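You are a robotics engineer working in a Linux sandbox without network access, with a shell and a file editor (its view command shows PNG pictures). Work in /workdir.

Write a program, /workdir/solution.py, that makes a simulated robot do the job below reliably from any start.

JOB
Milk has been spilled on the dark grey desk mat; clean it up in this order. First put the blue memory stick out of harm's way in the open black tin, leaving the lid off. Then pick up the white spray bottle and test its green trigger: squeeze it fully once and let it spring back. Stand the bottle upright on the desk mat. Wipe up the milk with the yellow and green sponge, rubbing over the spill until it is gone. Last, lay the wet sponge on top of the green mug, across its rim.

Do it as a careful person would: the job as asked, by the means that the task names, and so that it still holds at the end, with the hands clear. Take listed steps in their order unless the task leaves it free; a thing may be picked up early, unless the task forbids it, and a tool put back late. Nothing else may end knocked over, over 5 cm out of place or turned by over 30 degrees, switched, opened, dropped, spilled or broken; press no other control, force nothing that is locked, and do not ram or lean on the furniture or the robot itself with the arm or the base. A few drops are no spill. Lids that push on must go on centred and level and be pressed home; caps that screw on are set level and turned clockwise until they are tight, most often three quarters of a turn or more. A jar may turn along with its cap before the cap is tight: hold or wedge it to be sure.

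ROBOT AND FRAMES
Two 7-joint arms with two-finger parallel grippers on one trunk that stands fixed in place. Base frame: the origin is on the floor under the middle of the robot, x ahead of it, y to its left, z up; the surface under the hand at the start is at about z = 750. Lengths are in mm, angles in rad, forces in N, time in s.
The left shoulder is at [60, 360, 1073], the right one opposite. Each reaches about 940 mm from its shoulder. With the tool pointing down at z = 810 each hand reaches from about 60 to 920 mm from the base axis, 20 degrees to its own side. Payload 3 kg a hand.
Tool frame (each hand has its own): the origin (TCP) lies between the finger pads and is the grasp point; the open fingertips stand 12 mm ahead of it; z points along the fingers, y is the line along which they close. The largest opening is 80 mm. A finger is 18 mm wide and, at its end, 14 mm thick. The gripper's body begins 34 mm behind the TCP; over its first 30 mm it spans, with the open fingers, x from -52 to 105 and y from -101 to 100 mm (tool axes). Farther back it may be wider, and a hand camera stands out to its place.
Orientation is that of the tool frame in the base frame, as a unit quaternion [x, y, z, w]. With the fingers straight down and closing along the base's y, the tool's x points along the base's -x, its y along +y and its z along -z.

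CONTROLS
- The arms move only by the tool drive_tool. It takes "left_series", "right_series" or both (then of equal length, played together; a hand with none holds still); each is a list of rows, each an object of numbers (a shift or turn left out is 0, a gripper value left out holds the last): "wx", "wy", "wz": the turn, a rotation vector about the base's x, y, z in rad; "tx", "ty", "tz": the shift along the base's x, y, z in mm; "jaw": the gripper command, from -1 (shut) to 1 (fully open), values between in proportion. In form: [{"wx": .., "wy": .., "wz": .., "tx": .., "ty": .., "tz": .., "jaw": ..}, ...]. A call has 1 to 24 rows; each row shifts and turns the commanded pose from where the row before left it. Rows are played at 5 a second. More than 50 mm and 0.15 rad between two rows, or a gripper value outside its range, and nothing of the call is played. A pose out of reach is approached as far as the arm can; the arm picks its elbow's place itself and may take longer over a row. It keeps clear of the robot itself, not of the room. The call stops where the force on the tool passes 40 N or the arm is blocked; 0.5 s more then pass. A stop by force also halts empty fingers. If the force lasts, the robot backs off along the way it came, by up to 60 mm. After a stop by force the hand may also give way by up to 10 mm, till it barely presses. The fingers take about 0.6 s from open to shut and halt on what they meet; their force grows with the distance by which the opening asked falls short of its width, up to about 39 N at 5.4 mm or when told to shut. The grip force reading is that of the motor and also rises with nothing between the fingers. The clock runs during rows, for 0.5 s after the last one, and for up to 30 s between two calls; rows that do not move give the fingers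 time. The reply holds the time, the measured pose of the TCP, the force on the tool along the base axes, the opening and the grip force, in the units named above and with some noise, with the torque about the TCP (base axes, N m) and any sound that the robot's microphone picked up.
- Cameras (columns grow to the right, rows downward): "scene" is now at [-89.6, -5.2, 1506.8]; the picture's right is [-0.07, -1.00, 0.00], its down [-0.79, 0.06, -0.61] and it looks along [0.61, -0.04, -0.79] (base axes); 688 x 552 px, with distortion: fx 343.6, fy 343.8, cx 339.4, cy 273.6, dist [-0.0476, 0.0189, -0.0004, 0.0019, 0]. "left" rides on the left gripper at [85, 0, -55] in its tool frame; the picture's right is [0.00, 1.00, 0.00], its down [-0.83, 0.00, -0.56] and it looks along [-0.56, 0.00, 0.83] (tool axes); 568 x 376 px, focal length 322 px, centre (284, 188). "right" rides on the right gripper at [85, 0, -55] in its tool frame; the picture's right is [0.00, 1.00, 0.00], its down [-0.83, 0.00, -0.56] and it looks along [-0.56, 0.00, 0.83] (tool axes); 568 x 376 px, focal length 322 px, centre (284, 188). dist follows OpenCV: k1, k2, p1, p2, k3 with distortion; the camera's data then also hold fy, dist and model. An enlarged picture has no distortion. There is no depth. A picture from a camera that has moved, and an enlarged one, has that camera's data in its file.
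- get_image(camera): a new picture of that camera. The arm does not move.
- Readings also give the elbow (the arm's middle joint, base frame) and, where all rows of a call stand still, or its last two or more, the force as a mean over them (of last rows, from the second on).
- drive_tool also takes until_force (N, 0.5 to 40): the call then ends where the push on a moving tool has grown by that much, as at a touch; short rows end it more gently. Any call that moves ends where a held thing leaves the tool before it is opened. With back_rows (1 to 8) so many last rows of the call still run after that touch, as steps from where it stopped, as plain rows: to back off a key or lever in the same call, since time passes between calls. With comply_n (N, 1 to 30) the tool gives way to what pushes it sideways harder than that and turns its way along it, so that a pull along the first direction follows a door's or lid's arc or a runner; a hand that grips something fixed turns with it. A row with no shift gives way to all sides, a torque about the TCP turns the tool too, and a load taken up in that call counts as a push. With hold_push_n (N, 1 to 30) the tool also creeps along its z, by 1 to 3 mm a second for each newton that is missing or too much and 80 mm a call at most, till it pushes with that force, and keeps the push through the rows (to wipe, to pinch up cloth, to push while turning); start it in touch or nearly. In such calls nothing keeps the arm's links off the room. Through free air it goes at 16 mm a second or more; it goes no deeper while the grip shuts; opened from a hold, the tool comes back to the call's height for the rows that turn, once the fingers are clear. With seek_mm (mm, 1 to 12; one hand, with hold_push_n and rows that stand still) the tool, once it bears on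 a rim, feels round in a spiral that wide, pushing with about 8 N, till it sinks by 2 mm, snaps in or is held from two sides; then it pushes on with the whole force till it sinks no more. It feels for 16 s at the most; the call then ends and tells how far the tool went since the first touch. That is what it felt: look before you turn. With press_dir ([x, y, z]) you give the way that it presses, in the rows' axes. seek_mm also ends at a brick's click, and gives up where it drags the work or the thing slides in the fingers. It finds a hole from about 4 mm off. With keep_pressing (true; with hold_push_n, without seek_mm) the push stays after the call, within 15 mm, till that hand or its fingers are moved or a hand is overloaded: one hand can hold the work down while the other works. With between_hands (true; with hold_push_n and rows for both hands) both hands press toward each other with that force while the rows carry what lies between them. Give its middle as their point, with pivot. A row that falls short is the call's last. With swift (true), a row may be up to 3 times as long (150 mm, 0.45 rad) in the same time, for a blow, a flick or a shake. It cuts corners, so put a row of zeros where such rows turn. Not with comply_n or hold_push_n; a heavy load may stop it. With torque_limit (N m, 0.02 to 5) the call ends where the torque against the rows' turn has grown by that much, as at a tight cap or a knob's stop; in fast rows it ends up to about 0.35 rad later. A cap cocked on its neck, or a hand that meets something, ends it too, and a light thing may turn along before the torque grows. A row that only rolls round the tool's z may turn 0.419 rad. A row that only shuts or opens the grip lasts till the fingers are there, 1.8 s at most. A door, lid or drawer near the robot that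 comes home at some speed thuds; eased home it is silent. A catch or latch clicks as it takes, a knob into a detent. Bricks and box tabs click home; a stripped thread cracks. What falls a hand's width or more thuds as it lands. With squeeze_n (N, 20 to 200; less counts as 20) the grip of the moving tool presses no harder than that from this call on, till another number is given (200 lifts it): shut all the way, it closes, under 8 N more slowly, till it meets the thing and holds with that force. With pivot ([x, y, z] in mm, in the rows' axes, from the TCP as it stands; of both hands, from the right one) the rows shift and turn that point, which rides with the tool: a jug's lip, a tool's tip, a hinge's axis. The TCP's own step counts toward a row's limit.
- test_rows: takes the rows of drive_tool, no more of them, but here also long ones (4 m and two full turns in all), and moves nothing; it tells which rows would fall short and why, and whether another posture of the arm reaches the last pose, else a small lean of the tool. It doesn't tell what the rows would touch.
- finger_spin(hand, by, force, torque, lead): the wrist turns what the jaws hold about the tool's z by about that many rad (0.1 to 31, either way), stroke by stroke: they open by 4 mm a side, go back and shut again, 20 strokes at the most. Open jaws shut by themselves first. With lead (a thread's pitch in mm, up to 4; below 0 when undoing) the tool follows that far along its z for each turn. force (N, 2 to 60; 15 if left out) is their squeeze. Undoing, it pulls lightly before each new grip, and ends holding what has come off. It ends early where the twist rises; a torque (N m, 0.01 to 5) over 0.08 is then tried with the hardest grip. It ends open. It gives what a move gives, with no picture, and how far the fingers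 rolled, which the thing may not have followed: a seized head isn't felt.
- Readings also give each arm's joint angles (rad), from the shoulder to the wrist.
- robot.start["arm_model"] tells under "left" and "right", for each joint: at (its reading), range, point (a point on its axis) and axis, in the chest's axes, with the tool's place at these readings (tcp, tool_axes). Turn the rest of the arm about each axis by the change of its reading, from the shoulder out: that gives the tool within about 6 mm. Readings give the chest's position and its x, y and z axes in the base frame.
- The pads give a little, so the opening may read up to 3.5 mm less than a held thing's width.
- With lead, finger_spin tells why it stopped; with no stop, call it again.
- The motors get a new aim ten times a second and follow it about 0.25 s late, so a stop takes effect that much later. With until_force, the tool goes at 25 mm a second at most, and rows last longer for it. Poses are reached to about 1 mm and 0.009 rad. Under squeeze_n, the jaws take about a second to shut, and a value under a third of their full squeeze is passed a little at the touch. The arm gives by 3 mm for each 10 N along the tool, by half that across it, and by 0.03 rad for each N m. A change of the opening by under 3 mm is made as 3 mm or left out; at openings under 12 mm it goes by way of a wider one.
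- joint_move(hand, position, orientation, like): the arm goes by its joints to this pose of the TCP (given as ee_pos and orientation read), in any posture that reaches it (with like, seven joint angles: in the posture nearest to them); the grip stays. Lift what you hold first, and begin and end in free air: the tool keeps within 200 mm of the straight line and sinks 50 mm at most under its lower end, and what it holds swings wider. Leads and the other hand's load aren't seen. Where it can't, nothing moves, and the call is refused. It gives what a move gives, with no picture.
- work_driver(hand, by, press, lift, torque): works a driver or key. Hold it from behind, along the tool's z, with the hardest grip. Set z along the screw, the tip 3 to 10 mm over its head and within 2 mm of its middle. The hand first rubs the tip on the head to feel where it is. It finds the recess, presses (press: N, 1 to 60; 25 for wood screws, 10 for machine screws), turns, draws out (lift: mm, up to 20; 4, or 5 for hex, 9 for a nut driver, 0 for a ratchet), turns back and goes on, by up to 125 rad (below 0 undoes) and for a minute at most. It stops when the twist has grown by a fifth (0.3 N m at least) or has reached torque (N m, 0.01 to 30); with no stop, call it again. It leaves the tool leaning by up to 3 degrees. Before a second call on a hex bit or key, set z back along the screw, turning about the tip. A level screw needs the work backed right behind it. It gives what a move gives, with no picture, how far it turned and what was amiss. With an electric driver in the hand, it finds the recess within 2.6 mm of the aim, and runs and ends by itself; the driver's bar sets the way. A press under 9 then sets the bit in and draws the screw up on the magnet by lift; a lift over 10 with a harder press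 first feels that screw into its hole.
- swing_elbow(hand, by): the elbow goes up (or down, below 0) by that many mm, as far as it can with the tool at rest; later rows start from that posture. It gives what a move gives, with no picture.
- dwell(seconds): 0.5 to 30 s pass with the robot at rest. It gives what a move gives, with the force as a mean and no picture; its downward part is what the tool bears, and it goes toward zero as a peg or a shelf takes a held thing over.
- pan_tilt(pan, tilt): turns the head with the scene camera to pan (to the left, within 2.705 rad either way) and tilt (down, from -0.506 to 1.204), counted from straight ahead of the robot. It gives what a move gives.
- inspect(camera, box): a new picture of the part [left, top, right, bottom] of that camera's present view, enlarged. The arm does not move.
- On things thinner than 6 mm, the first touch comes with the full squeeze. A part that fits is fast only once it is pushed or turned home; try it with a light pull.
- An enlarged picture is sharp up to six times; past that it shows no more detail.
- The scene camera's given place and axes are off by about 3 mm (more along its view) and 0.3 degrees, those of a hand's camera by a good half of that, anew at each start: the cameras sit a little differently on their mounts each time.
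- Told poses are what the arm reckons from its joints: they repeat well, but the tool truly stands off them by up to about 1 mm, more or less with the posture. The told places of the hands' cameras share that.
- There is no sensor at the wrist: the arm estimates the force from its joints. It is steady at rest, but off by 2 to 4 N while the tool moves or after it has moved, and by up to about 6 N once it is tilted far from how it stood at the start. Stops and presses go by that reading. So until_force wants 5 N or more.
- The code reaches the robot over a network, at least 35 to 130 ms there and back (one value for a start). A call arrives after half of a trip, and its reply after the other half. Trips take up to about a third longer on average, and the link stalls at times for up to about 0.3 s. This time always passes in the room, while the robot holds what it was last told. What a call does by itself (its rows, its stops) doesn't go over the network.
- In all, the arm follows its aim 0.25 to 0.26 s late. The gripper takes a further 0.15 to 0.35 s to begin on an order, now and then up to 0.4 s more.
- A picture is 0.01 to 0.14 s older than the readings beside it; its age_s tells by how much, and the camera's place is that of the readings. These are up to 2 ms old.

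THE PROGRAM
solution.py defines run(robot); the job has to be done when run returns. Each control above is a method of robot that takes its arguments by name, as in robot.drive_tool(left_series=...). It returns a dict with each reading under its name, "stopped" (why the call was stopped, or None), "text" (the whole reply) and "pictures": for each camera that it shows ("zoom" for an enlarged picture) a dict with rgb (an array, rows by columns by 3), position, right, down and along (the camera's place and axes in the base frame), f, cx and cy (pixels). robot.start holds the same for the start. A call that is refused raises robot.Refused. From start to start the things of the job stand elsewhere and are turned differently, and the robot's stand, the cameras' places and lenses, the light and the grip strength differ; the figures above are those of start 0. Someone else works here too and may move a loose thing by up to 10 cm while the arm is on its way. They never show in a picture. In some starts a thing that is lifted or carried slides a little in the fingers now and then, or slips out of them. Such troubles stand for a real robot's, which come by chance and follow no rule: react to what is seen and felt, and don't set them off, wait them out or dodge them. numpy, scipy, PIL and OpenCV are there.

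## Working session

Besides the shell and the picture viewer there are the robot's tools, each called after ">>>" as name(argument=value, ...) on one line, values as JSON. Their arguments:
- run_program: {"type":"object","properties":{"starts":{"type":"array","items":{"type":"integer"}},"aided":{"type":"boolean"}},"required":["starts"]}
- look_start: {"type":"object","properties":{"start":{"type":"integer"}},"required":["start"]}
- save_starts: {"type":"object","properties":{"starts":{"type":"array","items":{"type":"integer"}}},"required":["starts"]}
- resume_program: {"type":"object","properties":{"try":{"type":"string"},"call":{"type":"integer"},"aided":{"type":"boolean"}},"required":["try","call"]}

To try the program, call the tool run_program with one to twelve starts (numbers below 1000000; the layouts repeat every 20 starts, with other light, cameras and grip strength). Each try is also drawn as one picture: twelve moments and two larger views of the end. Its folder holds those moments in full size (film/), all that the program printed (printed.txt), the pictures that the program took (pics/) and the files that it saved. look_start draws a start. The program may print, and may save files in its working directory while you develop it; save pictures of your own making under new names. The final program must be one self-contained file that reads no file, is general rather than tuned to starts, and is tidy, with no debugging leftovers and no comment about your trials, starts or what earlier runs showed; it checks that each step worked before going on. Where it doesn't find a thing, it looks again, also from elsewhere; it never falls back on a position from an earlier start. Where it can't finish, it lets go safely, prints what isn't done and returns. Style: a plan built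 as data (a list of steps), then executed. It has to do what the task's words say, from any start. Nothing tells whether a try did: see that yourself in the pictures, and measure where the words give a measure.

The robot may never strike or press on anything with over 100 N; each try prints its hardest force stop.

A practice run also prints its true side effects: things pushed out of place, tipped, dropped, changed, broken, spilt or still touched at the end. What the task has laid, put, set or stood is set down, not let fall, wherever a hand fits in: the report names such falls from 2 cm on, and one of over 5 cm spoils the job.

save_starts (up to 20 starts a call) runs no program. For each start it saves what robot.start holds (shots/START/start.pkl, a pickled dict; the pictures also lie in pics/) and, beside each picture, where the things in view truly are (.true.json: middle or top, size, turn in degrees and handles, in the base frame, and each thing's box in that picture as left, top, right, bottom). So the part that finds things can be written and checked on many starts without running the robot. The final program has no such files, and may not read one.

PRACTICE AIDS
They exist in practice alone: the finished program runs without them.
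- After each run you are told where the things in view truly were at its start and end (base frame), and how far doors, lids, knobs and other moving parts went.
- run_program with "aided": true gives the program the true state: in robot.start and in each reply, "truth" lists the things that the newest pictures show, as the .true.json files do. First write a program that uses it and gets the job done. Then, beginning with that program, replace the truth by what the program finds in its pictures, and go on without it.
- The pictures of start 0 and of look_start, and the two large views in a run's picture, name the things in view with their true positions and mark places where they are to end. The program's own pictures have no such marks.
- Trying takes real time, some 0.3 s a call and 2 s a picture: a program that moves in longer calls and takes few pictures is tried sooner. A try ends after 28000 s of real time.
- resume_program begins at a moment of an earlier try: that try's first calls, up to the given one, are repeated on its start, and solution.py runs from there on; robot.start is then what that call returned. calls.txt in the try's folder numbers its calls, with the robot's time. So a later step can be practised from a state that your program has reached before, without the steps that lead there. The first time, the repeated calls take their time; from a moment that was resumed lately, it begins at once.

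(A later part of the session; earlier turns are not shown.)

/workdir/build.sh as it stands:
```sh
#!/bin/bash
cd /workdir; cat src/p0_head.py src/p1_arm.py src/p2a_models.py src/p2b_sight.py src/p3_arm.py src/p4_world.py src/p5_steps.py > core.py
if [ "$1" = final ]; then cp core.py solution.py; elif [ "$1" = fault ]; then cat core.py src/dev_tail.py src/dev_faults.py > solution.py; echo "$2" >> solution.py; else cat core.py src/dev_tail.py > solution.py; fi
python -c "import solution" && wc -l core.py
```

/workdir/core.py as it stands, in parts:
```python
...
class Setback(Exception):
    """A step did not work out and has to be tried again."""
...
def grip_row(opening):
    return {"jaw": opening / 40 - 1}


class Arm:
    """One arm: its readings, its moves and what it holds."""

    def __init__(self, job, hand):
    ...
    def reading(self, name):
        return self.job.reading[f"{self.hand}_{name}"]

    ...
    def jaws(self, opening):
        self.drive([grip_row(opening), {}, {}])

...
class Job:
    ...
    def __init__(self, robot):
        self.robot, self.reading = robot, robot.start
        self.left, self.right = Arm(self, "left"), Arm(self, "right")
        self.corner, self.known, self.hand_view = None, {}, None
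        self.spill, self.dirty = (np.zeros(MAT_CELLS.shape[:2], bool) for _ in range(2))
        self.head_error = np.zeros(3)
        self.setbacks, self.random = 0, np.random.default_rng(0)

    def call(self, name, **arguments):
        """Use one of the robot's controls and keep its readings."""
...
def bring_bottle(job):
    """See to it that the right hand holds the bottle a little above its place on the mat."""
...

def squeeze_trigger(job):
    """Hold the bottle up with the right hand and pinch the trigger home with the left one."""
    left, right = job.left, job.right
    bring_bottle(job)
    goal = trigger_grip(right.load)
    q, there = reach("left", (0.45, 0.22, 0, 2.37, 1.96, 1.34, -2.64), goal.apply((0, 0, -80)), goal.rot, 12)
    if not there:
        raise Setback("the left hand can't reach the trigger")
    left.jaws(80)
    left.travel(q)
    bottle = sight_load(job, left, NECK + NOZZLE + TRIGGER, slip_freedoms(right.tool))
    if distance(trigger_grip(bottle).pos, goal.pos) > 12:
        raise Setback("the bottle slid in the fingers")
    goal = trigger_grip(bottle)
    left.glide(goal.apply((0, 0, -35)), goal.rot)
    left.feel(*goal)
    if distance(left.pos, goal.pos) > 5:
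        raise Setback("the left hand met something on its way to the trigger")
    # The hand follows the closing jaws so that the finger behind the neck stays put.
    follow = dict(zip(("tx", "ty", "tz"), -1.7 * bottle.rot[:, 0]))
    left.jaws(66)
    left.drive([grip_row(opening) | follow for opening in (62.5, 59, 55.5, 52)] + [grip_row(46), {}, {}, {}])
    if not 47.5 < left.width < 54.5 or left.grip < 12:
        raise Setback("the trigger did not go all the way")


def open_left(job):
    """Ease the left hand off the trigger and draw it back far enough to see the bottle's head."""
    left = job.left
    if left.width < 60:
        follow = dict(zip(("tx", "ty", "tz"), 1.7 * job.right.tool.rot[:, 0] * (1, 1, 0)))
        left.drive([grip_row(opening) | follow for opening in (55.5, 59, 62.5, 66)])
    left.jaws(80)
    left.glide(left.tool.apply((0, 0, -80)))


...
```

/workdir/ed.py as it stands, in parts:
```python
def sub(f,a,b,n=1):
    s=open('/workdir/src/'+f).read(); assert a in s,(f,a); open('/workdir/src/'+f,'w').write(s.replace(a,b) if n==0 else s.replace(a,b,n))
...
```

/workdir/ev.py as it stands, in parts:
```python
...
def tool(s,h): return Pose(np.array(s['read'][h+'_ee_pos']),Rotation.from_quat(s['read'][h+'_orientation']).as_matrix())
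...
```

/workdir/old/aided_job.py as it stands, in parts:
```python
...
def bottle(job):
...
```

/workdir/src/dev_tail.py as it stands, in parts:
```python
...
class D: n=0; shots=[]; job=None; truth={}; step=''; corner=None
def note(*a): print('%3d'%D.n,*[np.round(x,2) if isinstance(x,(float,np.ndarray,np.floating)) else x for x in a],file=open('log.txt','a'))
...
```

View /workdir/runs/026_start15203/film.png

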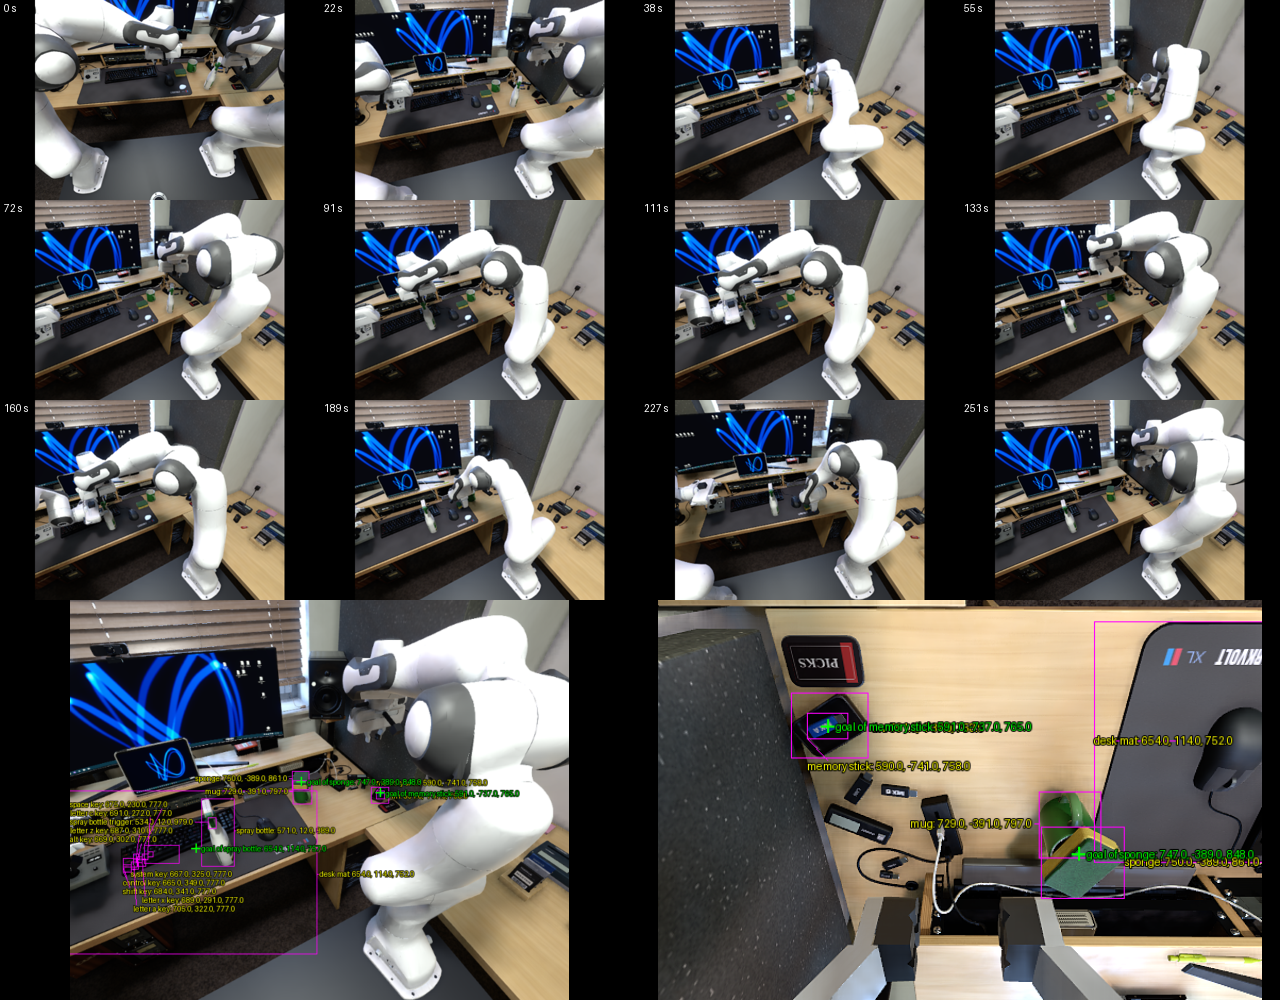

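```bash
cd /workdir && cat src/dev_tail.py; sed -n 55,125p runs/026_start20716/calls.txt | paste - - - - ; head -5 runs/026_start20716/calls.txt; cat lg.sh
```

```text
# ================= development logging (not part of the final program)
import pickle, time, traceback
np.set_printoptions(precision=1, suppress=True, linewidth=200)
class D: n=0; shots=[]; job=None; truth={}; step=''; corner=None
def note(*a): print('%3d'%D.n,*[np.round(x,2) if isinstance(x,(float,np.ndarray,np.floating)) else x for x in a],file=open('log.txt','a'))
def _learn(r):
    seen=set()
    for t in r.get('truth') or []:
        n=t['name']
        if n=='memory stick' and (n in seen or t['centre'][1]<-860): continue
        seen.add(n); c=np.array(t['centre'],float); y=np.radians(t.get('yaw') or 0); p=None
        if n=='desk mat': D.corner=np.r_[c[:2]-(190,444),0]
        if n=='memory stick': k,p='stick',(c,y-np.pi/2)
        if n=='tin': k,p='tin',(c-8*UP,y)
        if n=='spray bottle': k,p='bottle',(c-135*UP-2.5*heading(y+np.pi),y+np.pi)
        if n=='mug': k,p='mug',(c-47*UP-19*heading(y),y)
        if n=='spray bottle trigger' and t.get('now')!=D.truth.get('now'): D.truth['now']=t.get('now'); note('TRIGGER',t.get('now'))
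        if n=='sponge':
            cs=np.array(t['corners']); e=max([cs[1]-cs[0],cs[2]-cs[1]],key=np.linalg.norm); k,p='sponge',(c,np.arctan2(e[1],e[0]))
        if p is not None:
            if k in D.truth and np.linalg.norm(p[0]-D.truth[k][0])>4 and D.job.right.held!=k: note('MOVED',k,D.truth[k][0],'->',p[0],p[1],'tilt',t.get('tilt'))
            D.truth[k]=p
_call=Job.call
def call(self,name,**k):
    D.job=self; D.n+=1; r=_call(self,name,**k); _learn(r)
    if r['stopped']: note('STOP',name,r['stopped'][:60],self.right.pos,self.right.width,self.right.grip)
    s=[l for l in r['text'].split('\n') if 'ound' in l or 'thud' in l]
    if s: note('SOUND',s)
    for cam,p in (r.get('pictures') or {}).items():
        D.shots.append(dict(tag=D.step,cam=k.get('camera'),n=D.n,pic={a:b for a,b in p.items() if a!='rgb'},truth=dict(D.truth),corner=D.corner,mycorner=self.corner,
            known={a:tuple(b) for a,b in self.known.items()},held=self.right.held,seat=self.right.seat and tuple(self.right.seat),cal=list(self.right.camera_errors),lcal=list(self.left.camera_errors),herr=self.head_error.copy(),spill=np.packbits(self.spill),
            read={a:b for a,b in self.reading.items() if a not in('pictures','truth','text')}))
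    return r
Job.call=call
def _err(name,p):
    t=D.truth.get(name)
    return '' if t is None else 'err %s %.1f'%(p.pos-t[0],np.degrees(wrapped(p.yaw-t[1],np.pi if name in('tin','sponge') else 2*np.pi)))
_match=match
def match(views,shape,pose):
    D.m=_match(views,shape,pose); return D.m
_find=Job.find
def find(self,name,views,span=None):
    _find(self,name,views,span); p=self.known.get(name)
    note('find',name,span,'ev %.2f %d'%D.m,*(['NOTFOUND'] if p is None else [p.pos,'%.0f'%np.degrees(p.yaw),'SIDE' if p.rot[2,2]<.5 else '',_err(name,p)]))
Job.find=find
_fc=Job.find_corner
def find_corner(self,*a):
    c=_fc(self,*a); note('corner',c,'ev %.2f %d'%D.m,'' if c is None or D.corner is None else c-D.corner); return c
Job.find_corner=find_corner
_sl=sight_load
def sight_load(job,arm,lm,fr):
    p=_sl(job,arm,lm,fr); l=job.right.load
    note('load',arm.hand,job.right.held,'ev %.2f %d'%D.m,'shift',p.pos-l.pos,'turn',np.degrees(Rotation.from_matrix(p.rot@l.rot.T).as_rotvec()),_err(job.right.held,p),'head',(p.apply((0,0,220))-D.truth['bottle'][0]-220*UP) if job.right.held=='bottle' and D.truth else ''); return p
_rd=reach_down
def reach_down(job,name,goal,last,lm):
    try: return _rd(job,name,goal,last,lm)
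    finally: note('down',name,job.right.pos-goal.pos,'ev %.2f %d'%D.m,'grip at',level(job.known[name].pos,job.known[name].yaw).inverse().apply(goal.pos))
_take=Arm.take
def take(self,*a):
    try: _take(self,*a)
    finally: note('take',a[0],self.width,self.grip)
Arm.take=take
_rel=Arm.release
def release(self,*a): note('release',self.held,self.pos,self.load.pos,self.reading('force')); _rel(self,*a)
Arm.release=release
_choose=Arm.choose
def choose(self,poses,blocks,*a,**k):
    p,q=_choose(self,poses,blocks,*a,**k); note('choose',[i for i,x in enumerate(poses) if x is p],p.pos,'z',p.rot[:,2]*100,'room %.0f'%self.clearance(q,blocks),q); return p,q
Arm.choose=choose
_milk=Job.look_for_milk
def look_for_milk(self):
    _milk(self); c=MAT_CELLS[self.dirty]; note('milk',self.spill.sum(),self.dirty.sum(),*([c.min(0)[:2],c.max(0)[:2]] if len(c) else []))
Job.look_for_milk=look_for_milk
_br=bottle_route
def bottle_route(job,spot):
    P=_br(job,spot); note('route',*['%s %.0f'%(p.pos-job.corner,np.degrees(p.yaw)) for p in P]); return P
_ol=open_left
def open_left(job):
    note('squeeze',job.left.width,job.left.grip,job.left.reading('force'),job.right.reading('force'),job.right.q)
    if D.truth: job.call('get_image',camera='left')
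    _ol(job)
def _init(self,*a): Exception.__init__(self,*a); note('SETBACK',*a)
Setback.__init__=_init
_attempt=attempt
def attempt(job,step):
    D.step=step.do.__name__; note('=====',D.step,job.reading['clock'],'cpu %.0f'%time.process_time()); return _attempt(job,step)
_run=run
def run(robot):
    D.n=0; D.shots=[]; D.truth={}; D.corner=None
    try: _run(robot)
    except Exception: note('CRASH',traceback.format_exc()); raise
    finally:
        note('END',D.job.reading['clock'],'cal',np.array(D.job.right.camera_errors).round(1).tolist(),'left',np.array(D.job.left.camera_errors).round(1).tolist(),'head',D.job.head_error); pickle.dump(D.shots,open('shots.pkl','wb'))
55 67.8 s drive_tool	56 71.2 s drive_tool	57 71.2 s get_image	58 73.0 s drive_tool
59 74.1 s dwell	60 75.6 s drive_tool	61 75.6 s get_image	62 78.4 s drive_tool
63 81.2 s drive_tool	64 83.4 s drive_tool	65 83.4 s get_image	66 85.5 s drive_tool
67 87.7 s joint_move	68 89.8 s joint_move	69 91.9 s joint_move	70 91.9 s get_image
71 93.1 s drive_tool	72 96.0 s drive_tool	73 97.3 s drive_tool	74 98.3 s drive_tool
75 99.6 s drive_tool	76 101.0 s drive_tool	77 102.3 s drive_tool	78 104.1 s drive_tool
79 107.6 s drive_tool	80 108.8 s drive_tool	81 110.3 s drive_tool	82 111.7 s drive_tool
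83 112.4 s drive_tool	84 114.9 s joint_move	85 114.9 s get_image	86 116.0 s pan_tilt
87 116.1 s inspect	88 120.0 s drive_tool	89 122.6 s joint_move	90 124.5 s joint_move
91 124.5 s get_image	92 125.6 s pan_tilt	93 125.7 s inspect	94 127.6 s drive_tool
95 128.7 s drive_tool	96 132.1 s drive_tool	97 132.1 s get_image	98 134.1 s drive_tool
99 135.2 s dwell	100 136.5 s drive_tool	101 136.6 s get_image	102 137.8 s drive_tool
103 139.2 s joint_move	104 139.3 s get_image	105 140.4 s drive_tool	106 143.3 s drive_tool
107 144.7 s drive_tool	108 147.6 s drive_tool	109 148.9 s drive_tool	110 150.3 s drive_tool
111 151.6 s drive_tool	112 151.7 s get_image	113 151.9 s get_image	114 153.7 s drive_tool
115 157.4 s drive_tool	116 158.6 s drive_tool	117 160.2 s drive_tool	118 161.5 s drive_tool
119 161.6 s get_image	120 163.4 s drive_tool	121 166.1 s joint_move	122 167.9 s joint_move
123 169.7 s joint_move	124 169.7 s get_image	125 170.8 s pan_tilt	
1 1.2 s drive_tool
2 2.9 s drive_tool
3 4.7 s drive_tool
4 4.7 s get_image
5 5.7 s drive_tool
#!/bin/bash
# usage: lg.sh runprefix pattern
for d in /workdir/runs/$1_start*; do echo "== $(basename $d)"; grep -E "$2" $d/log.txt | cut -c1-${3:-200}; done
```

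```bash
cd /workdir && ls runs/026_start15203/pics | grep png | tr '\n' ' '; echo; ls runs/026_start20716/pics | grep png | tr '\n' ' '; echo; grep -h -E 'squeez|pinch|trigger' runs/025_*/log.txt | grep -v ===== | head -30
```

```text
000_left.png 000_right.png 000_scene.png 005_left.png 007_left.png 009_left.png 014_zoom.png 016_right.png 018_zoom.png 021_zoom.png 026_right.png 028_zoom.png 030_right.png 032_zoom.png 035_right.png 037_zoom.png 043_right.png 053_right.png 055_zoom.png 064_right.png 070_right.png 073_zoom.png 078_right.png 082_right.png 087_right.png 094_left.png 113_right.png 115_zoom.png 120_right.png 122_zoom.png 127_right.png 131_right.png 134_left.png 144_left.png 145_left.png 152_right.png 158_right.png 160_zoom.png 164_right.png 171_zoom.png 190_zoom.png 193_right.png 195_zoom.png 202_right.png 205_right.png 208_zoom.png 
000_left.png 000_right.png 000_scene.png 004_left.png 007_left.png 009_left.png 014_zoom.png 016_right.png 018_zoom.png 021_zoom.png 026_right.png 028_zoom.png 034_right.png 043_right.png 045_zoom.png 053_right.png 061_right.png 063_zoom.png 068_right.png 073_right.png 078_right.png 085_left.png 103_right.png 105_zoom.png 110_right.png 112_zoom.png 117_right.png 122_right.png 125_left.png 135_left.png 136_left.png 143_right.png 149_right.png 151_zoom.png 155_right.png 165_zoom.png 184_zoom.png 189_right.png 192_zoom.png 198_right.png 202_right.png 204_zoom.png 
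 72 squeeze 50.6 26.6 [0.0, -1.3, 3.5] [2.2, 1.6, -3.7] [ 0.2  0.1  0.5  2.1 -0.   1.   0.8]
 71 squeeze 50.6 40.2 [-3.4, -4.0, -0.2] [1.2, 1.9, -5.6] [-0.1  0.1  0.8  2.1 -0.1  1.   0.8]
 93 squeeze 51.8 21.5 [0.8, -3.0, -0.2] [1.5, 1.2, -5.1] [ 0.1  0.1  0.6  2.1 -0.1  1.   0.8]
 72 squeeze 52.5 41.6 [0.2, 0.9, 0.8] [-1.4, 2.1, -8.9] [-0.8 -0.3  1.4  2.2  0.4  1.1  0.4]
 74 squeeze 51.4 36.0 [1.3, -1.8, 3.5] [0.0, -1.5, -3.8] [-0.1  0.1  0.9  2.1 -0.1  1.   0.8]
 74 squeeze 50.9 21.9 [-2.5, -1.9, 1.3] [3.0, 0.6, -4.9] [ 0.2  0.2  0.5  1.9 -0.1  1.1  0.8]
 74 squeeze 50.4 28.1 [4.7, -2.8, -3.3] [-1.7, 1.1, -8.0] [ 0.1  0.2  0.6  1.9 -0.1  1.1  0.8]
 74 squeeze 50.8 24.1 [-6.8, 1.7, 2.0] [4.2, 2.2, -6.6] [-0.3 -0.2  0.9  2.3  0.2  1.   0.5]
 72 squeeze 51.0 30.9 [3.1, -2.8, 3.1] [-2.7, 1.9, -4.4] [ 0.2  0.1  0.6  2.1 -0.   1.   0.8]
 75 squeeze 50.7 19.1 [-0.8, -2.0, -0.7] [3.0, -0.2, -7.2] [ 0.2  0.1  0.6  2.1 -0.1  1.   0.8]
```

```bash
cd /workdir && cp solution.py final_v1.py && cat > solution.py <<'E'
from PIL import Image
def run(robot):
    print(robot.start["text"][:1500])
    r = robot.get_image(camera="left")
    print([ (t['name'], t.get('now')) for t in r.get('truth', []) if 'spray' in t['name']])
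    for i in range(4):
        r = robot.dwell(seconds=0.5)
        print(r["left_gripper_width"], r["left_grasp_force"], r["right_gripper_width"], r["right_grasp_force"])
    r = robot.get_image(camera="left")
    print([ (t['name'], t.get('now')) for t in r.get('truth', []) if 'spray' in t['name']])
E
```

```text
(no output)
```

>>> resume_program(try="026_start15203", call=82, aided=true)

```text
start 15203: the program ran to its end; ended at 113 s after 6 calls; force stops 0; side effects: spray is still touched; spray trigger is still touched; desk sponge was laid on the spill, not wiped over it; picture: runs/027_start15203/film.png
truly, at the start (base frame, mm): memory stick middle [748.0, -667.0, 754.0], turned 165.0 degrees; tin middle [591.0, -737.0, 758.0], turned 120.0 degrees; spray bottle middle [543.0, -479.0, 885.0], turned -30.0 degrees; spray bottle trigger middle [511.0, -460.0, 975.0], turned to -0.0 degrees (shut 0.0, open 20.0); desk mat middle [654.0, 114.0, 752.0], turned -90.0 degrees; sponge middle [700.0, -280.0, 770.0]; mug middle [729.0, -391.0, 797.0], turned -172.0 degrees; computer mouse middle [626.0, -167.0, 774.0], turned -88.0 degrees; left mouse button middle [661.0, -157.0, 781.0], slid to -0.0 (shut 0.0, open 1.0); mouse wheel middle [662.0, -171.0, 782.0], turned to -0.0 degrees (shut 0.0, open 360.0); right mouse button middle [662.0, -185.0, 779.0], slid to -0.0 (shut 0.0, open 1.0); number pad full stop key middle [700.0, -38.0, 777.0], slid to -0.0 (shut 0.0, open 4.0); number pad enter key middle [711.0, -56.0, 777.0], slid to -0.0 (shut 0.0, open 4.0); number pad zero key middle [697.0, -9.0, 777.0], slid to -0.0 (shut 0.0, open 4.0); number pad three key middle [719.0, -36.0, 777.0], slid to -0.0 (shut 0.0, open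 4.0); right arrow key middle [694.0, 24.0, 777.0], slid to -0.0 (shut 0.0, open 4.0)
truly, at the end (base frame, mm): memory stick middle [590.0, -741.0, 758.0], turned -156.0 degrees; tin middle [591.0, -737.0, 758.0], turned 120.0 degrees; spray bottle middle [571.0, 13.0, 929.0], turned 0.0 degrees; spray bottle trigger middle [542.0, 14.0, 1019.0], turned to 19.1 degrees (shut 0.0, open 20.0); desk mat middle [654.0, 114.0, 752.0], turned -90.0 degrees; sponge middle [700.0, -280.0, 770.0]; mug middle [729.0, -391.0, 797.0], turned -172.0 degrees; number pad zero key middle [697.0, -9.0, 777.0], slid to -0.0 (shut 0.0, open 4.0); left arrow key middle [690.0, 62.0, 777.0], slid to -0.0 (shut 0.0, open 4.0); number pad full stop key middle [700.0, -38.0, 777.0], slid to -0.0 (shut 0.0, open 4.0); second control key middle [688.0, 88.0, 777.0], slid to -0.0 (shut 0.0, open 4.0); number pad two key middle [717.0, -17.0, 777.0], slid to -0.0 (shut 0.0, open 4.0); menu key middle [686.0, 112.0, 777.0], slid to -0.0 (shut 0.0, open 4.0); number pad enter key middle [711.0, -56.0, 777.0], slid to -0.0 (shut 0.0, open 4.0); number pad three key middle [719.0, -36.0, 777.0], slid to -0.0 (shut 0.0, open 4.0); second shift key middle [706.0, 104.0, 777.0], slid to -0.0 (shut 0.0, open 4.0)
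truly, parts that move: spray bottle trigger turns from 0 (shut) to 20 (open) degrees: -0 at the start, -0 to 19.2 on the way, 19.1 at the end; left mouse button slides from 0 (shut) to 1 (open) mm: -0 at the start, -0 to -0 on the way, -0 at the end; mouse wheel turns from 0 (shut) to 360 (open) degrees: -0 at the start, -0 to -0 on the way, -0 at the end; right mouse button slides from 0 (shut) to 1 (open) mm: -0 at the start, -0 to -0 on the way, -0 at the end; number pad full stop key slides from 0 (shut) to 4 (open) mm: -0 at the start, -0 to -0 on the way, -0 at the end; number pad enter key slides from 0 (shut) to 4 (open) mm: -0 at the start, -0 to -0 on the way, -0 at the end; number pad zero key slides from 0 (shut) to 4 (open) mm: -0 at the start, -0 to -0 on the way, -0 at the end; number pad three key slides from 0 (shut) to 4 (open) mm: -0 at the start, -0 to -0 on the way, -0 at the end
clock: 108.0
left_ee_pos: [563.3, 12.4, 1000.3]
left_orientation: [0.507, 0.494, -0.493, 0.506]
left_force: [1.8, -0.7, -2.0]
left_ft_torque: [-0.31, 0.25, -0.39]
left_gripper_width: 51.6
left_grasp_force: 9.9
left_joint angles: [0.377, 0.356, -0.082, 2.175, 1.834, 1.421, -2.571]
left_elbow: [236.9, 297.0, 1340.9]
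right_ee_pos: [575.5, 13.7, 1045.5]
right_orientation: [0.002, 1.0, 0.0, 0.004]
right_force: [1.7, 1.6, -8.3]
right_ft_torque: [-0.02, 0.0, -0.16]
right_gripper_width: 24.0
right_grasp_force: 41.9
right_joint angles: [0.171, 0.321, 0.513, 1.758, -0.18, 1.101, 0.745]
right_elbow: [218.2, -292.2, 1350.2]
left joints allow a turn about the tool's z of: [1.047, -4.538]
chest position: [0.3, -0.1, 1073.0]
chest axes: [[1.0, 0.0, -0.0002], [0.0, 1.0, 0.0], [0.0002, 0.0, 1.0]]
head pan, tilt: [-0.473, 0.709]
heard: click
stopped in row 4 (left hand): the held thing left the tool; the commanded pose is now the measured one
[('spray bottle', None), ('spray bottle trigger', 19.2)]
51.8 10.3 24.0 41.7
51.8 10.5 24.0 42.2
51.8 10.0 24.0 42.3
51.8 10.6 24.0 42.0
[('spray bottle', None), ('spray bottle trigger', 19.1)]
```

>>> resume_program(try="026_start20716", call=74, aided=true)

```text
start 20716: the program ran to its end; ended at 103 s after 6 calls; force stops 0; side effects: spray is still touched; spray trigger is still touched; desk sponge was laid on the spill, not wiped over it; picture: runs/028_start20716/film.png
truly, at the start (base frame, mm): memory stick middle [648.0, -667.0, 754.0], turned 165.0 degrees; tin middle [434.0, -626.0, 758.0], turned 43.0 degrees; spray bottle middle [438.0, -471.0, 885.0], turned -53.0 degrees; spray bottle trigger middle [416.0, -442.0, 975.0], turned to -0.0 degrees (shut 0.0, open 20.0); desk mat middle [554.0, 114.0, 752.0], turned -90.0 degrees; sponge middle [600.0, -280.0, 770.0]; mug middle [650.0, -444.0, 797.0], turned -176.0 degrees; left mouse button middle [561.0, -157.0, 781.0], slid to -0.0 (shut 0.0, open 1.0); computer mouse middle [526.0, -167.0, 774.0], turned -88.0 degrees; number pad zero key middle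 [597.0, -9.0, 777.0], slid to -0.0 (shut 0.0, open 4.0); number pad full stop key middle [600.0, -38.0, 777.0], slid to -0.0 (shut 0.0, open 4.0); right arrow key middle [594.0, 24.0, 777.0], slid to -0.0 (shut 0.0, open 4.0); mouse wheel middle [562.0, -171.0, 782.0], turned to -0.0 degrees (shut 0.0, open 360.0); down arrow key middle [592.0, 43.0, 777.0], slid to -0.0 (shut 0.0, open 4.0); number pad enter key middle [611.0, -56.0, 777.0], slid to -0.0 (shut 0.0, open 4.0); left arrow key middle [590.0, 62.0, 777.0], slid to -0.0 (shut 0.0, open 4.0)
truly, at the end (base frame, mm): memory stick middle [427.0, -633.0, 758.0], turned 135.0 degrees; tin middle [434.0, -626.0, 758.0], turned 43.0 degrees; spray bottle middle [467.0, 16.0, 927.0], turned 0.0 degrees; spray bottle trigger middle [437.0, 16.0, 1017.0], turned to 13.3 degrees (shut 0.0, open 20.0); desk mat middle [554.0, 114.0, 752.0], turned -90.0 degrees; sponge middle [600.0, -280.0, 770.0]; mug middle [650.0, -444.0, 797.0], turned -176.0 degrees; left arrow key middle [590.0, 62.0, 777.0], slid to -0.0 (shut 0.0, open 4.0); number pad zero key middle [597.0, -9.0, 777.0], slid to -0.0 (shut 0.0, open 4.0); second control key middle [588.0, 88.0, 777.0], slid to -0.0 (shut 0.0, open 4.0); number pad full stop key middle [600.0, -38.0, 777.0], slid to -0.0 (shut 0.0, open 4.0); menu key middle [586.0, 112.0, 777.0], slid to -0.0 (shut 0.0, open 4.0); number pad two key middle [617.0, -17.0, 777.0], slid to -0.0 (shut 0.0, open 4.0); number pad three key middle [619.0, -36.0, 777.0], slid to -0.0 (shut 0.0, open 4.0); number pad enter key middle [611.0, -56.0, 777.0], slid to -0.0 (shut 0.0, open 4.0); second shift key middle [606.0, 104.0, 777.0], slid to -0.0 (shut 0.0, open 4.0)
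truly, parts that move: spray bottle trigger turns from 0 (shut) to 20 (open) degrees: -0 at the start, -0 to 17.1 on the way, 13.3 at the end; left mouse button slides from 0 (shut) to 1 (open) mm: -0 at the start, -0 to -0 on the way, -0 at the end; number pad zero key slides from 0 (shut) to 4 (open) mm: -0 at the start, -0 to -0 on the way, -0 at the end; number pad full stop key slides from 0 (shut) to 4 (open) mm: -0 at the start, -0 to -0 on the way, -0 at the end; right arrow key slides from 0 (shut) to 4 (open) mm: -0 at the start, -0 to -0 on the way, -0 at the end; mouse wheel turns from 0 (shut) to 360 (open) degrees: -0 at the start, -0 to -0 on the way, -0 at the end; down arrow key slides from 0 (shut) to 4 (open) mm: -0 at the start, -0 to -0 on the way, -0 at the end; number pad enter key slides from 0 (shut) to 4 (open) mm: -0 at the start, -0 to -0 on the way, -0 at the end
clock: 98.3
left_ee_pos: [459.5, 15.9, 999.1]
left_orientation: [0.5, 0.497, -0.5, 0.502]
left_force: [-0.7, -0.5, -1.5]
left_ft_torque: [-0.08, -0.33, -0.03]
left_gripper_width: 53.3
left_grasp_force: 10.9
left_joint angles: [0.438, 0.147, -0.075, 2.496, 1.899, 1.414, -2.672]
left_elbow: [178.0, 312.1, 1374.0]
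right_ee_pos: [471.4, 16.0, 1042.5]
right_orientation: [0.003, 1.0, -0.003, -0.002]
right_force: [-1.6, 1.4, -7.5]
right_ft_torque: [-0.15, 0.05, 0.06]
right_gripper_width: 23.9
right_grasp_force: 40.2
right_joint angles: [0.119, 0.073, 0.632, 2.07, -0.051, 1.019, 0.782]
right_elbow: [143.1, -301.0, 1383.0]
left joints allow a turn about the tool's z of: [0.873, -4.712]
chest position: [0.0, 0.0, 1073.0]
chest axes: [[1.0, 0.0, -0.0001], [0.0, 1.0, -0.0001], [0.0001, 0.0001, 1.0]]
head pan, tilt: [-0.538, 0.77]
heard: click
stopped in row 3 (left hand): the held thing left the tool; the commanded pose is now the measured one
[('spray bottle', None), ('spray bottle trigger', 17.1)]
55.3 8.6 23.9 40.1
55.3 8.1 23.9 40.3
55.3 8.3 23.9 39.8
55.3 8.1 23.9 39.9
[('spray bottle', None), ('spray bottle trigger', 13.3)]
```

```bash
cd /workdir && for f in runs/*/log.txt; do if grep -q -E 'SETBACK the .* (slid|slipped)' $f && ! grep -q 'SLIP *=' $(dirname $f)/solution.py; then echo "== $f"; grep -B3 -E 'SETBACK the .* (slid|slipped)' $f | cut -c1-130; fi; done 2>/dev/null | head -90; echo; grep -l 'did not go all' runs/*/log.txt; grep -c . /dev/null; grep -h -E 'STOP' runs/02[0-5]*/log.txt | awk '{$1="";print}' | cut -c1-90 | sed 's/\[.*//' | sort | uniq -c | sort -rn | head -20
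```

```text
== runs/016_start12/log.txt
 54 down bottle [-0.  -0.  -0.1] ev 2.84 332 grip at [  1.3   0.  250. ]
 56 take bottle 23.9 26.6
 58 load right bottle ev 2.79 829 shift [-4.5  5.1 -5. ] turn [0. 0. 0.] err [-3.2  4.3 -4.5] -0.4
 58 SETBACK the bottle slid in the fingers
== runs/020_start1026/log.txt
 56 down bottle [ 0.1 -0.2 17.6] ev 2.84 309 grip at [  0.   0. 250.]
 58 take bottle 24.0 42.1
 59 STOP drive_tool stopped in row 5 (right hand): the held thing left the tool; [ 378.4 -438.3 1059.1] 0.0 32.3
 59 SETBACK the bottle slipped out of the fingers
== runs/025_start13015/log.txt
 55 down bottle [ 0.   0.2 -0.2] ev 2.81 329 grip at [  0.   0. 250.]
 57 take bottle 23.9 21.7
 59 load right bottle ev 2.64 593 shift [  0.   0. -28.] turn [0. 0. 0.]  head 
 59 SETBACK the bottle slid in the fingers

0
     16  STOP drive_tool stopped in row 3 (right hand): the force on the tool changed 
     15  STOP drive_tool stopped in row 15 (right hand): the force on the tool change 
      8  STOP drive_tool stopped in row 9 (right hand): the force on the tool changed 
      8  STOP drive_tool stopped in row 3 (right hand): the held thing left the tool; 
      7  STOP drive_tool stopped in row 2 (right hand): the force on the tool changed 
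      7  STOP drive_tool stopped in row 10 (right hand): the force on the tool change 
      6  STOP drive_tool stopped in row 6 (right hand): the force on the tool changed 
      4  STOP drive_tool stopped in row 2 (right hand): the held thing left the tool; 
      4  STOP drive_tool stopped in row 16 (right hand): the force on the tool change 
      3  STOP drive_tool stopped in row 7 (right hand): the force on the tool changed 
      3  STOP drive_tool stopped in row 5 (right hand): the held thing left the tool; 
      1  STOP drive_tool stopped in row 9 (right hand): the held thing left the tool; 
      1  STOP drive_tool stopped in row 8 (right hand): the force on the tool changed 
      1  STOP drive_tool stopped in row 6 (right hand): the force on the tool passed 
      1  STOP drive_tool stopped in row 5 (right hand): the force on the tool passed 
      1  STOP drive_tool stopped in row 2 (right hand): the force on the tool passed 
      1  STOP drive_tool stopped in row 11 (right hand): the force on the tool change 
      1  STOP drive_tool stopped in row 1 (right hand): the held thing left the tool; 
```

```bash
cd /workdir && cat > /tmp/e1.py <<'E'
from ed import *
f='src/p5_steps.py'
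sub(f,'''def squeeze_trigger(job):
    """Hold the bottle up with the right hand and pinch the trigger home with the left one."""
    left, right = job.left, job.right
    bring_bottle(job)
''','''def trigger_is_home(job):
    return 47.5 < job.left.width < 54.5 and job.left.grip > 12


def squeeze_trigger(job):
    """Hold the bottle up with the right hand and pinch the trigger home with the left one, once only."""
    left, right = job.left, job.right
    if job.squeezed:
        return
    bring_bottle(job)
''')
sub(f,'''    follow = dict(zip(("tx", "ty", "tz"), -1.7 * bottle.rot[:, 0]))
    left.jaws(66)
    left.drive([grip_row(opening) | follow for opening in (62.5, 59, 55.5, 52)] + [grip_row(46), {}, {}, {}])
    if not 47.5 < left.width < 54.5 or left.grip < 12:
        raise Setback("the trigger did not go all the way")
''','''    # Each stage is a call of its own, so that one that ends early does not break off the squeeze.
    left.jaws(66)
    for opening, follow in ((62.5, 1.7), (59, 1.7), (46, 3.4)):
        left.drive([grip_row(opening) | shift_row(-follow * bottle.rot[:, 0])])
    left.jaws(46)
    if not trigger_is_home(job):
        raise Setback("the trigger did not go all the way")
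''')
sub(f,'''    left = job.left
    if left.width < 60:
        follow = dict(zip(("tx", "ty", "tz"), 1.7 * job.right.tool.rot[:, 0] * (1, 1, 0)))
''','''    left = job.left
    job.squeezed |= trigger_is_home(job)
    if left.width < 60:
        follow = shift_row(1.7 * job.right.tool.rot[:, 0] * (1, 1, 0))
''')
sub('src/p3_arm.py','''    return {"jaw": opening / 40 - 1}
''','''    return {"jaw": opening / 40 - 1}


def shift_row(shift):
    return dict(zip(("tx", "ty", "tz"), shift))
''')
sub('src/p4_world.py','''        self.setbacks, self.random = 0, np.random.default_rng(0)
''','''        self.squeezed, self.setbacks, self.random = False, 0, np.random.default_rng(0)
''')
E
python /tmp/e1.py 2>&1 || PYTHONPATH=/workdir python /tmp/e1.py
cat >> src/dev_tail.py <<'E'
_drive=Arm.drive
def drive(self,rows,**k):
    s=_drive(self,rows,**k)
    if self.hand=='left' and self.job.right.held=='bottle' and any('jaw' in r for r in rows):
        if D.truth: self.job.call('get_image',camera='left')
        note('pinch',[round(40*(r['jaw']+1),1) for r in rows if 'jaw' in r],self.width,self.grip,self.reading('force'),'click' if 'click' in self.job.reading['text'] else '')
    return s
Arm.drive=drive
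E
./build.sh && diff final_v1.py core.py
```

```text
Traceback (most recent call last):
  File "/tmp/e1.py", line 3, in <module>
    sub(f,'''def squeeze_trigger(job):
    ~~~^^^^^^^^^^^^^^^^^^^^^^^^^^^^^^^
  File "/workdir/ed.py", line 2, in sub
    s=open('/workdir/src/'+f).read(); assert a in s,(f,a); open('/workdir/src/'+f,'w').write(s.replace(a,b) if n==0 else s.replace(a,b,n))
      ~~~~^^^^^^^^^^^^^^^^^^^
FileNotFoundError: [Errno 2] No such file or directory: '/workdir/src/src/p5_steps.py'
1317 core.pyTraceback (most recent call last):
  File "/tmp/e1.py", line 3, in <module>
    sub(f,'''def squeeze_trigger(job):
    ~~~^^^^^^^^^^^^^^^^^^^^^^^^^^^^^^^
        """Hold the bottle up with the right hand and pinch the trigger home with the left one."""
        ^^^^^^^^^^^^^^^^^^^^^^^^^^^^^^^^^^^^^^^^^^^^^^^^^^^^^^^^^^^^^^^^^^^^^^^^^^^^^^^^^^^^^^^^^^
    ...<11 lines>...
        bring_bottle(job)
        ^^^^^^^^^^^^^^^^^
    ''')
    ^^^^
  File "/workdir/ed.py", line 2, in sub
    s=open('/workdir/src/'+f).read(); assert a in s,(f,a); open('/workdir/src/'+f,'w').write(s.replace(a,b) if n==0 else s.replace(a,b,n))
      ~~~~^^^^^^^^^^^^^^^^^^^
FileNotFoundError: [Errno 2] No such file or directory: '/workdir/src/src/p5_steps.py'
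```

```bash
cd /workdir && sed -i "s#'src/#'#g" /tmp/e1.py && PYTHONPATH=/workdir python /tmp/e1.py && ./build.sh && diff final_v1.py core.py; tail -9 src/dev_tail.py
```

```text
1330 core.py
476a477,480
> def shift_row(shift):
>     return dict(zip(("tx", "ty", "tz"), shift))
> 
> 
702c706
<         self.setbacks, self.random = 0, np.random.default_rng(0)
---
>         self.squeezed, self.setbacks, self.random = False, 0, np.random.default_rng(0)
1064a1069,1072
> def trigger_is_home(job):
>     return 47.5 < job.left.width < 54.5 and job.left.grip > 12
> 
> 
1066c1074
<     """Hold the bottle up with the right hand and pinch the trigger home with the left one."""
---
>     """Hold the bottle up with the right hand and pinch the trigger home with the left one, once only."""
1067a1076,1077
>     if job.squeezed:
>         return
1084c1094
<     follow = dict(zip(("tx", "ty", "tz"), -1.7 * bottle.rot[:, 0]))
---
>     # Each stage is a call of its own, so that one that ends early does not break off the squeeze.
1086,1087c1096,1099
<     left.drive([grip_row(opening) | follow for opening in (62.5, 59, 55.5, 52)] + [grip_row(46), {}, {}, {}])
<     if not 47.5 < left.width < 54.5 or left.grip < 12:
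---
>     for opening, follow in ((62.5, 1.7), (59, 1.7), (46, 3.4)):
>         left.drive([grip_row(opening) | shift_row(-follow * bottle.rot[:, 0])])
>     left.jaws(46)
>     if not trigger_is_home(job):
1093a1106
>     job.squeezed |= trigger_is_home(job)
1095c1108
<         follow = dict(zip(("tx", "ty", "tz"), 1.7 * job.right.tool.rot[:, 0] * (1, 1, 0)))
---
>         follow = shift_row(1.7 * job.right.tool.rot[:, 0] * (1, 1, 0))
        note('END',D.job.reading['clock'],'cal',np.array(D.job.right.camera_errors).round(1).tolist(),'left',np.array(D.job.left.camera_errors).round(1).tolist(),'head',D.job.head_error); pickle.dump(D.shots,open('shots.pkl','wb'))
_drive=Arm.drive
def drive(self,rows,**k):
    s=_drive(self,rows,**k)
    if self.hand=='left' and self.job.right.held=='bottle' and any('jaw' in r for r in rows):
        if D.truth: self.job.call('get_image',camera='left')
        note('pinch',[round(40*(r['jaw']+1),1) for r in rows if 'jaw' in r],self.width,self.grip,self.reading('force'),'click' if 'click' in self.job.reading['text'] else '')
    return s
Arm.drive=drive
```

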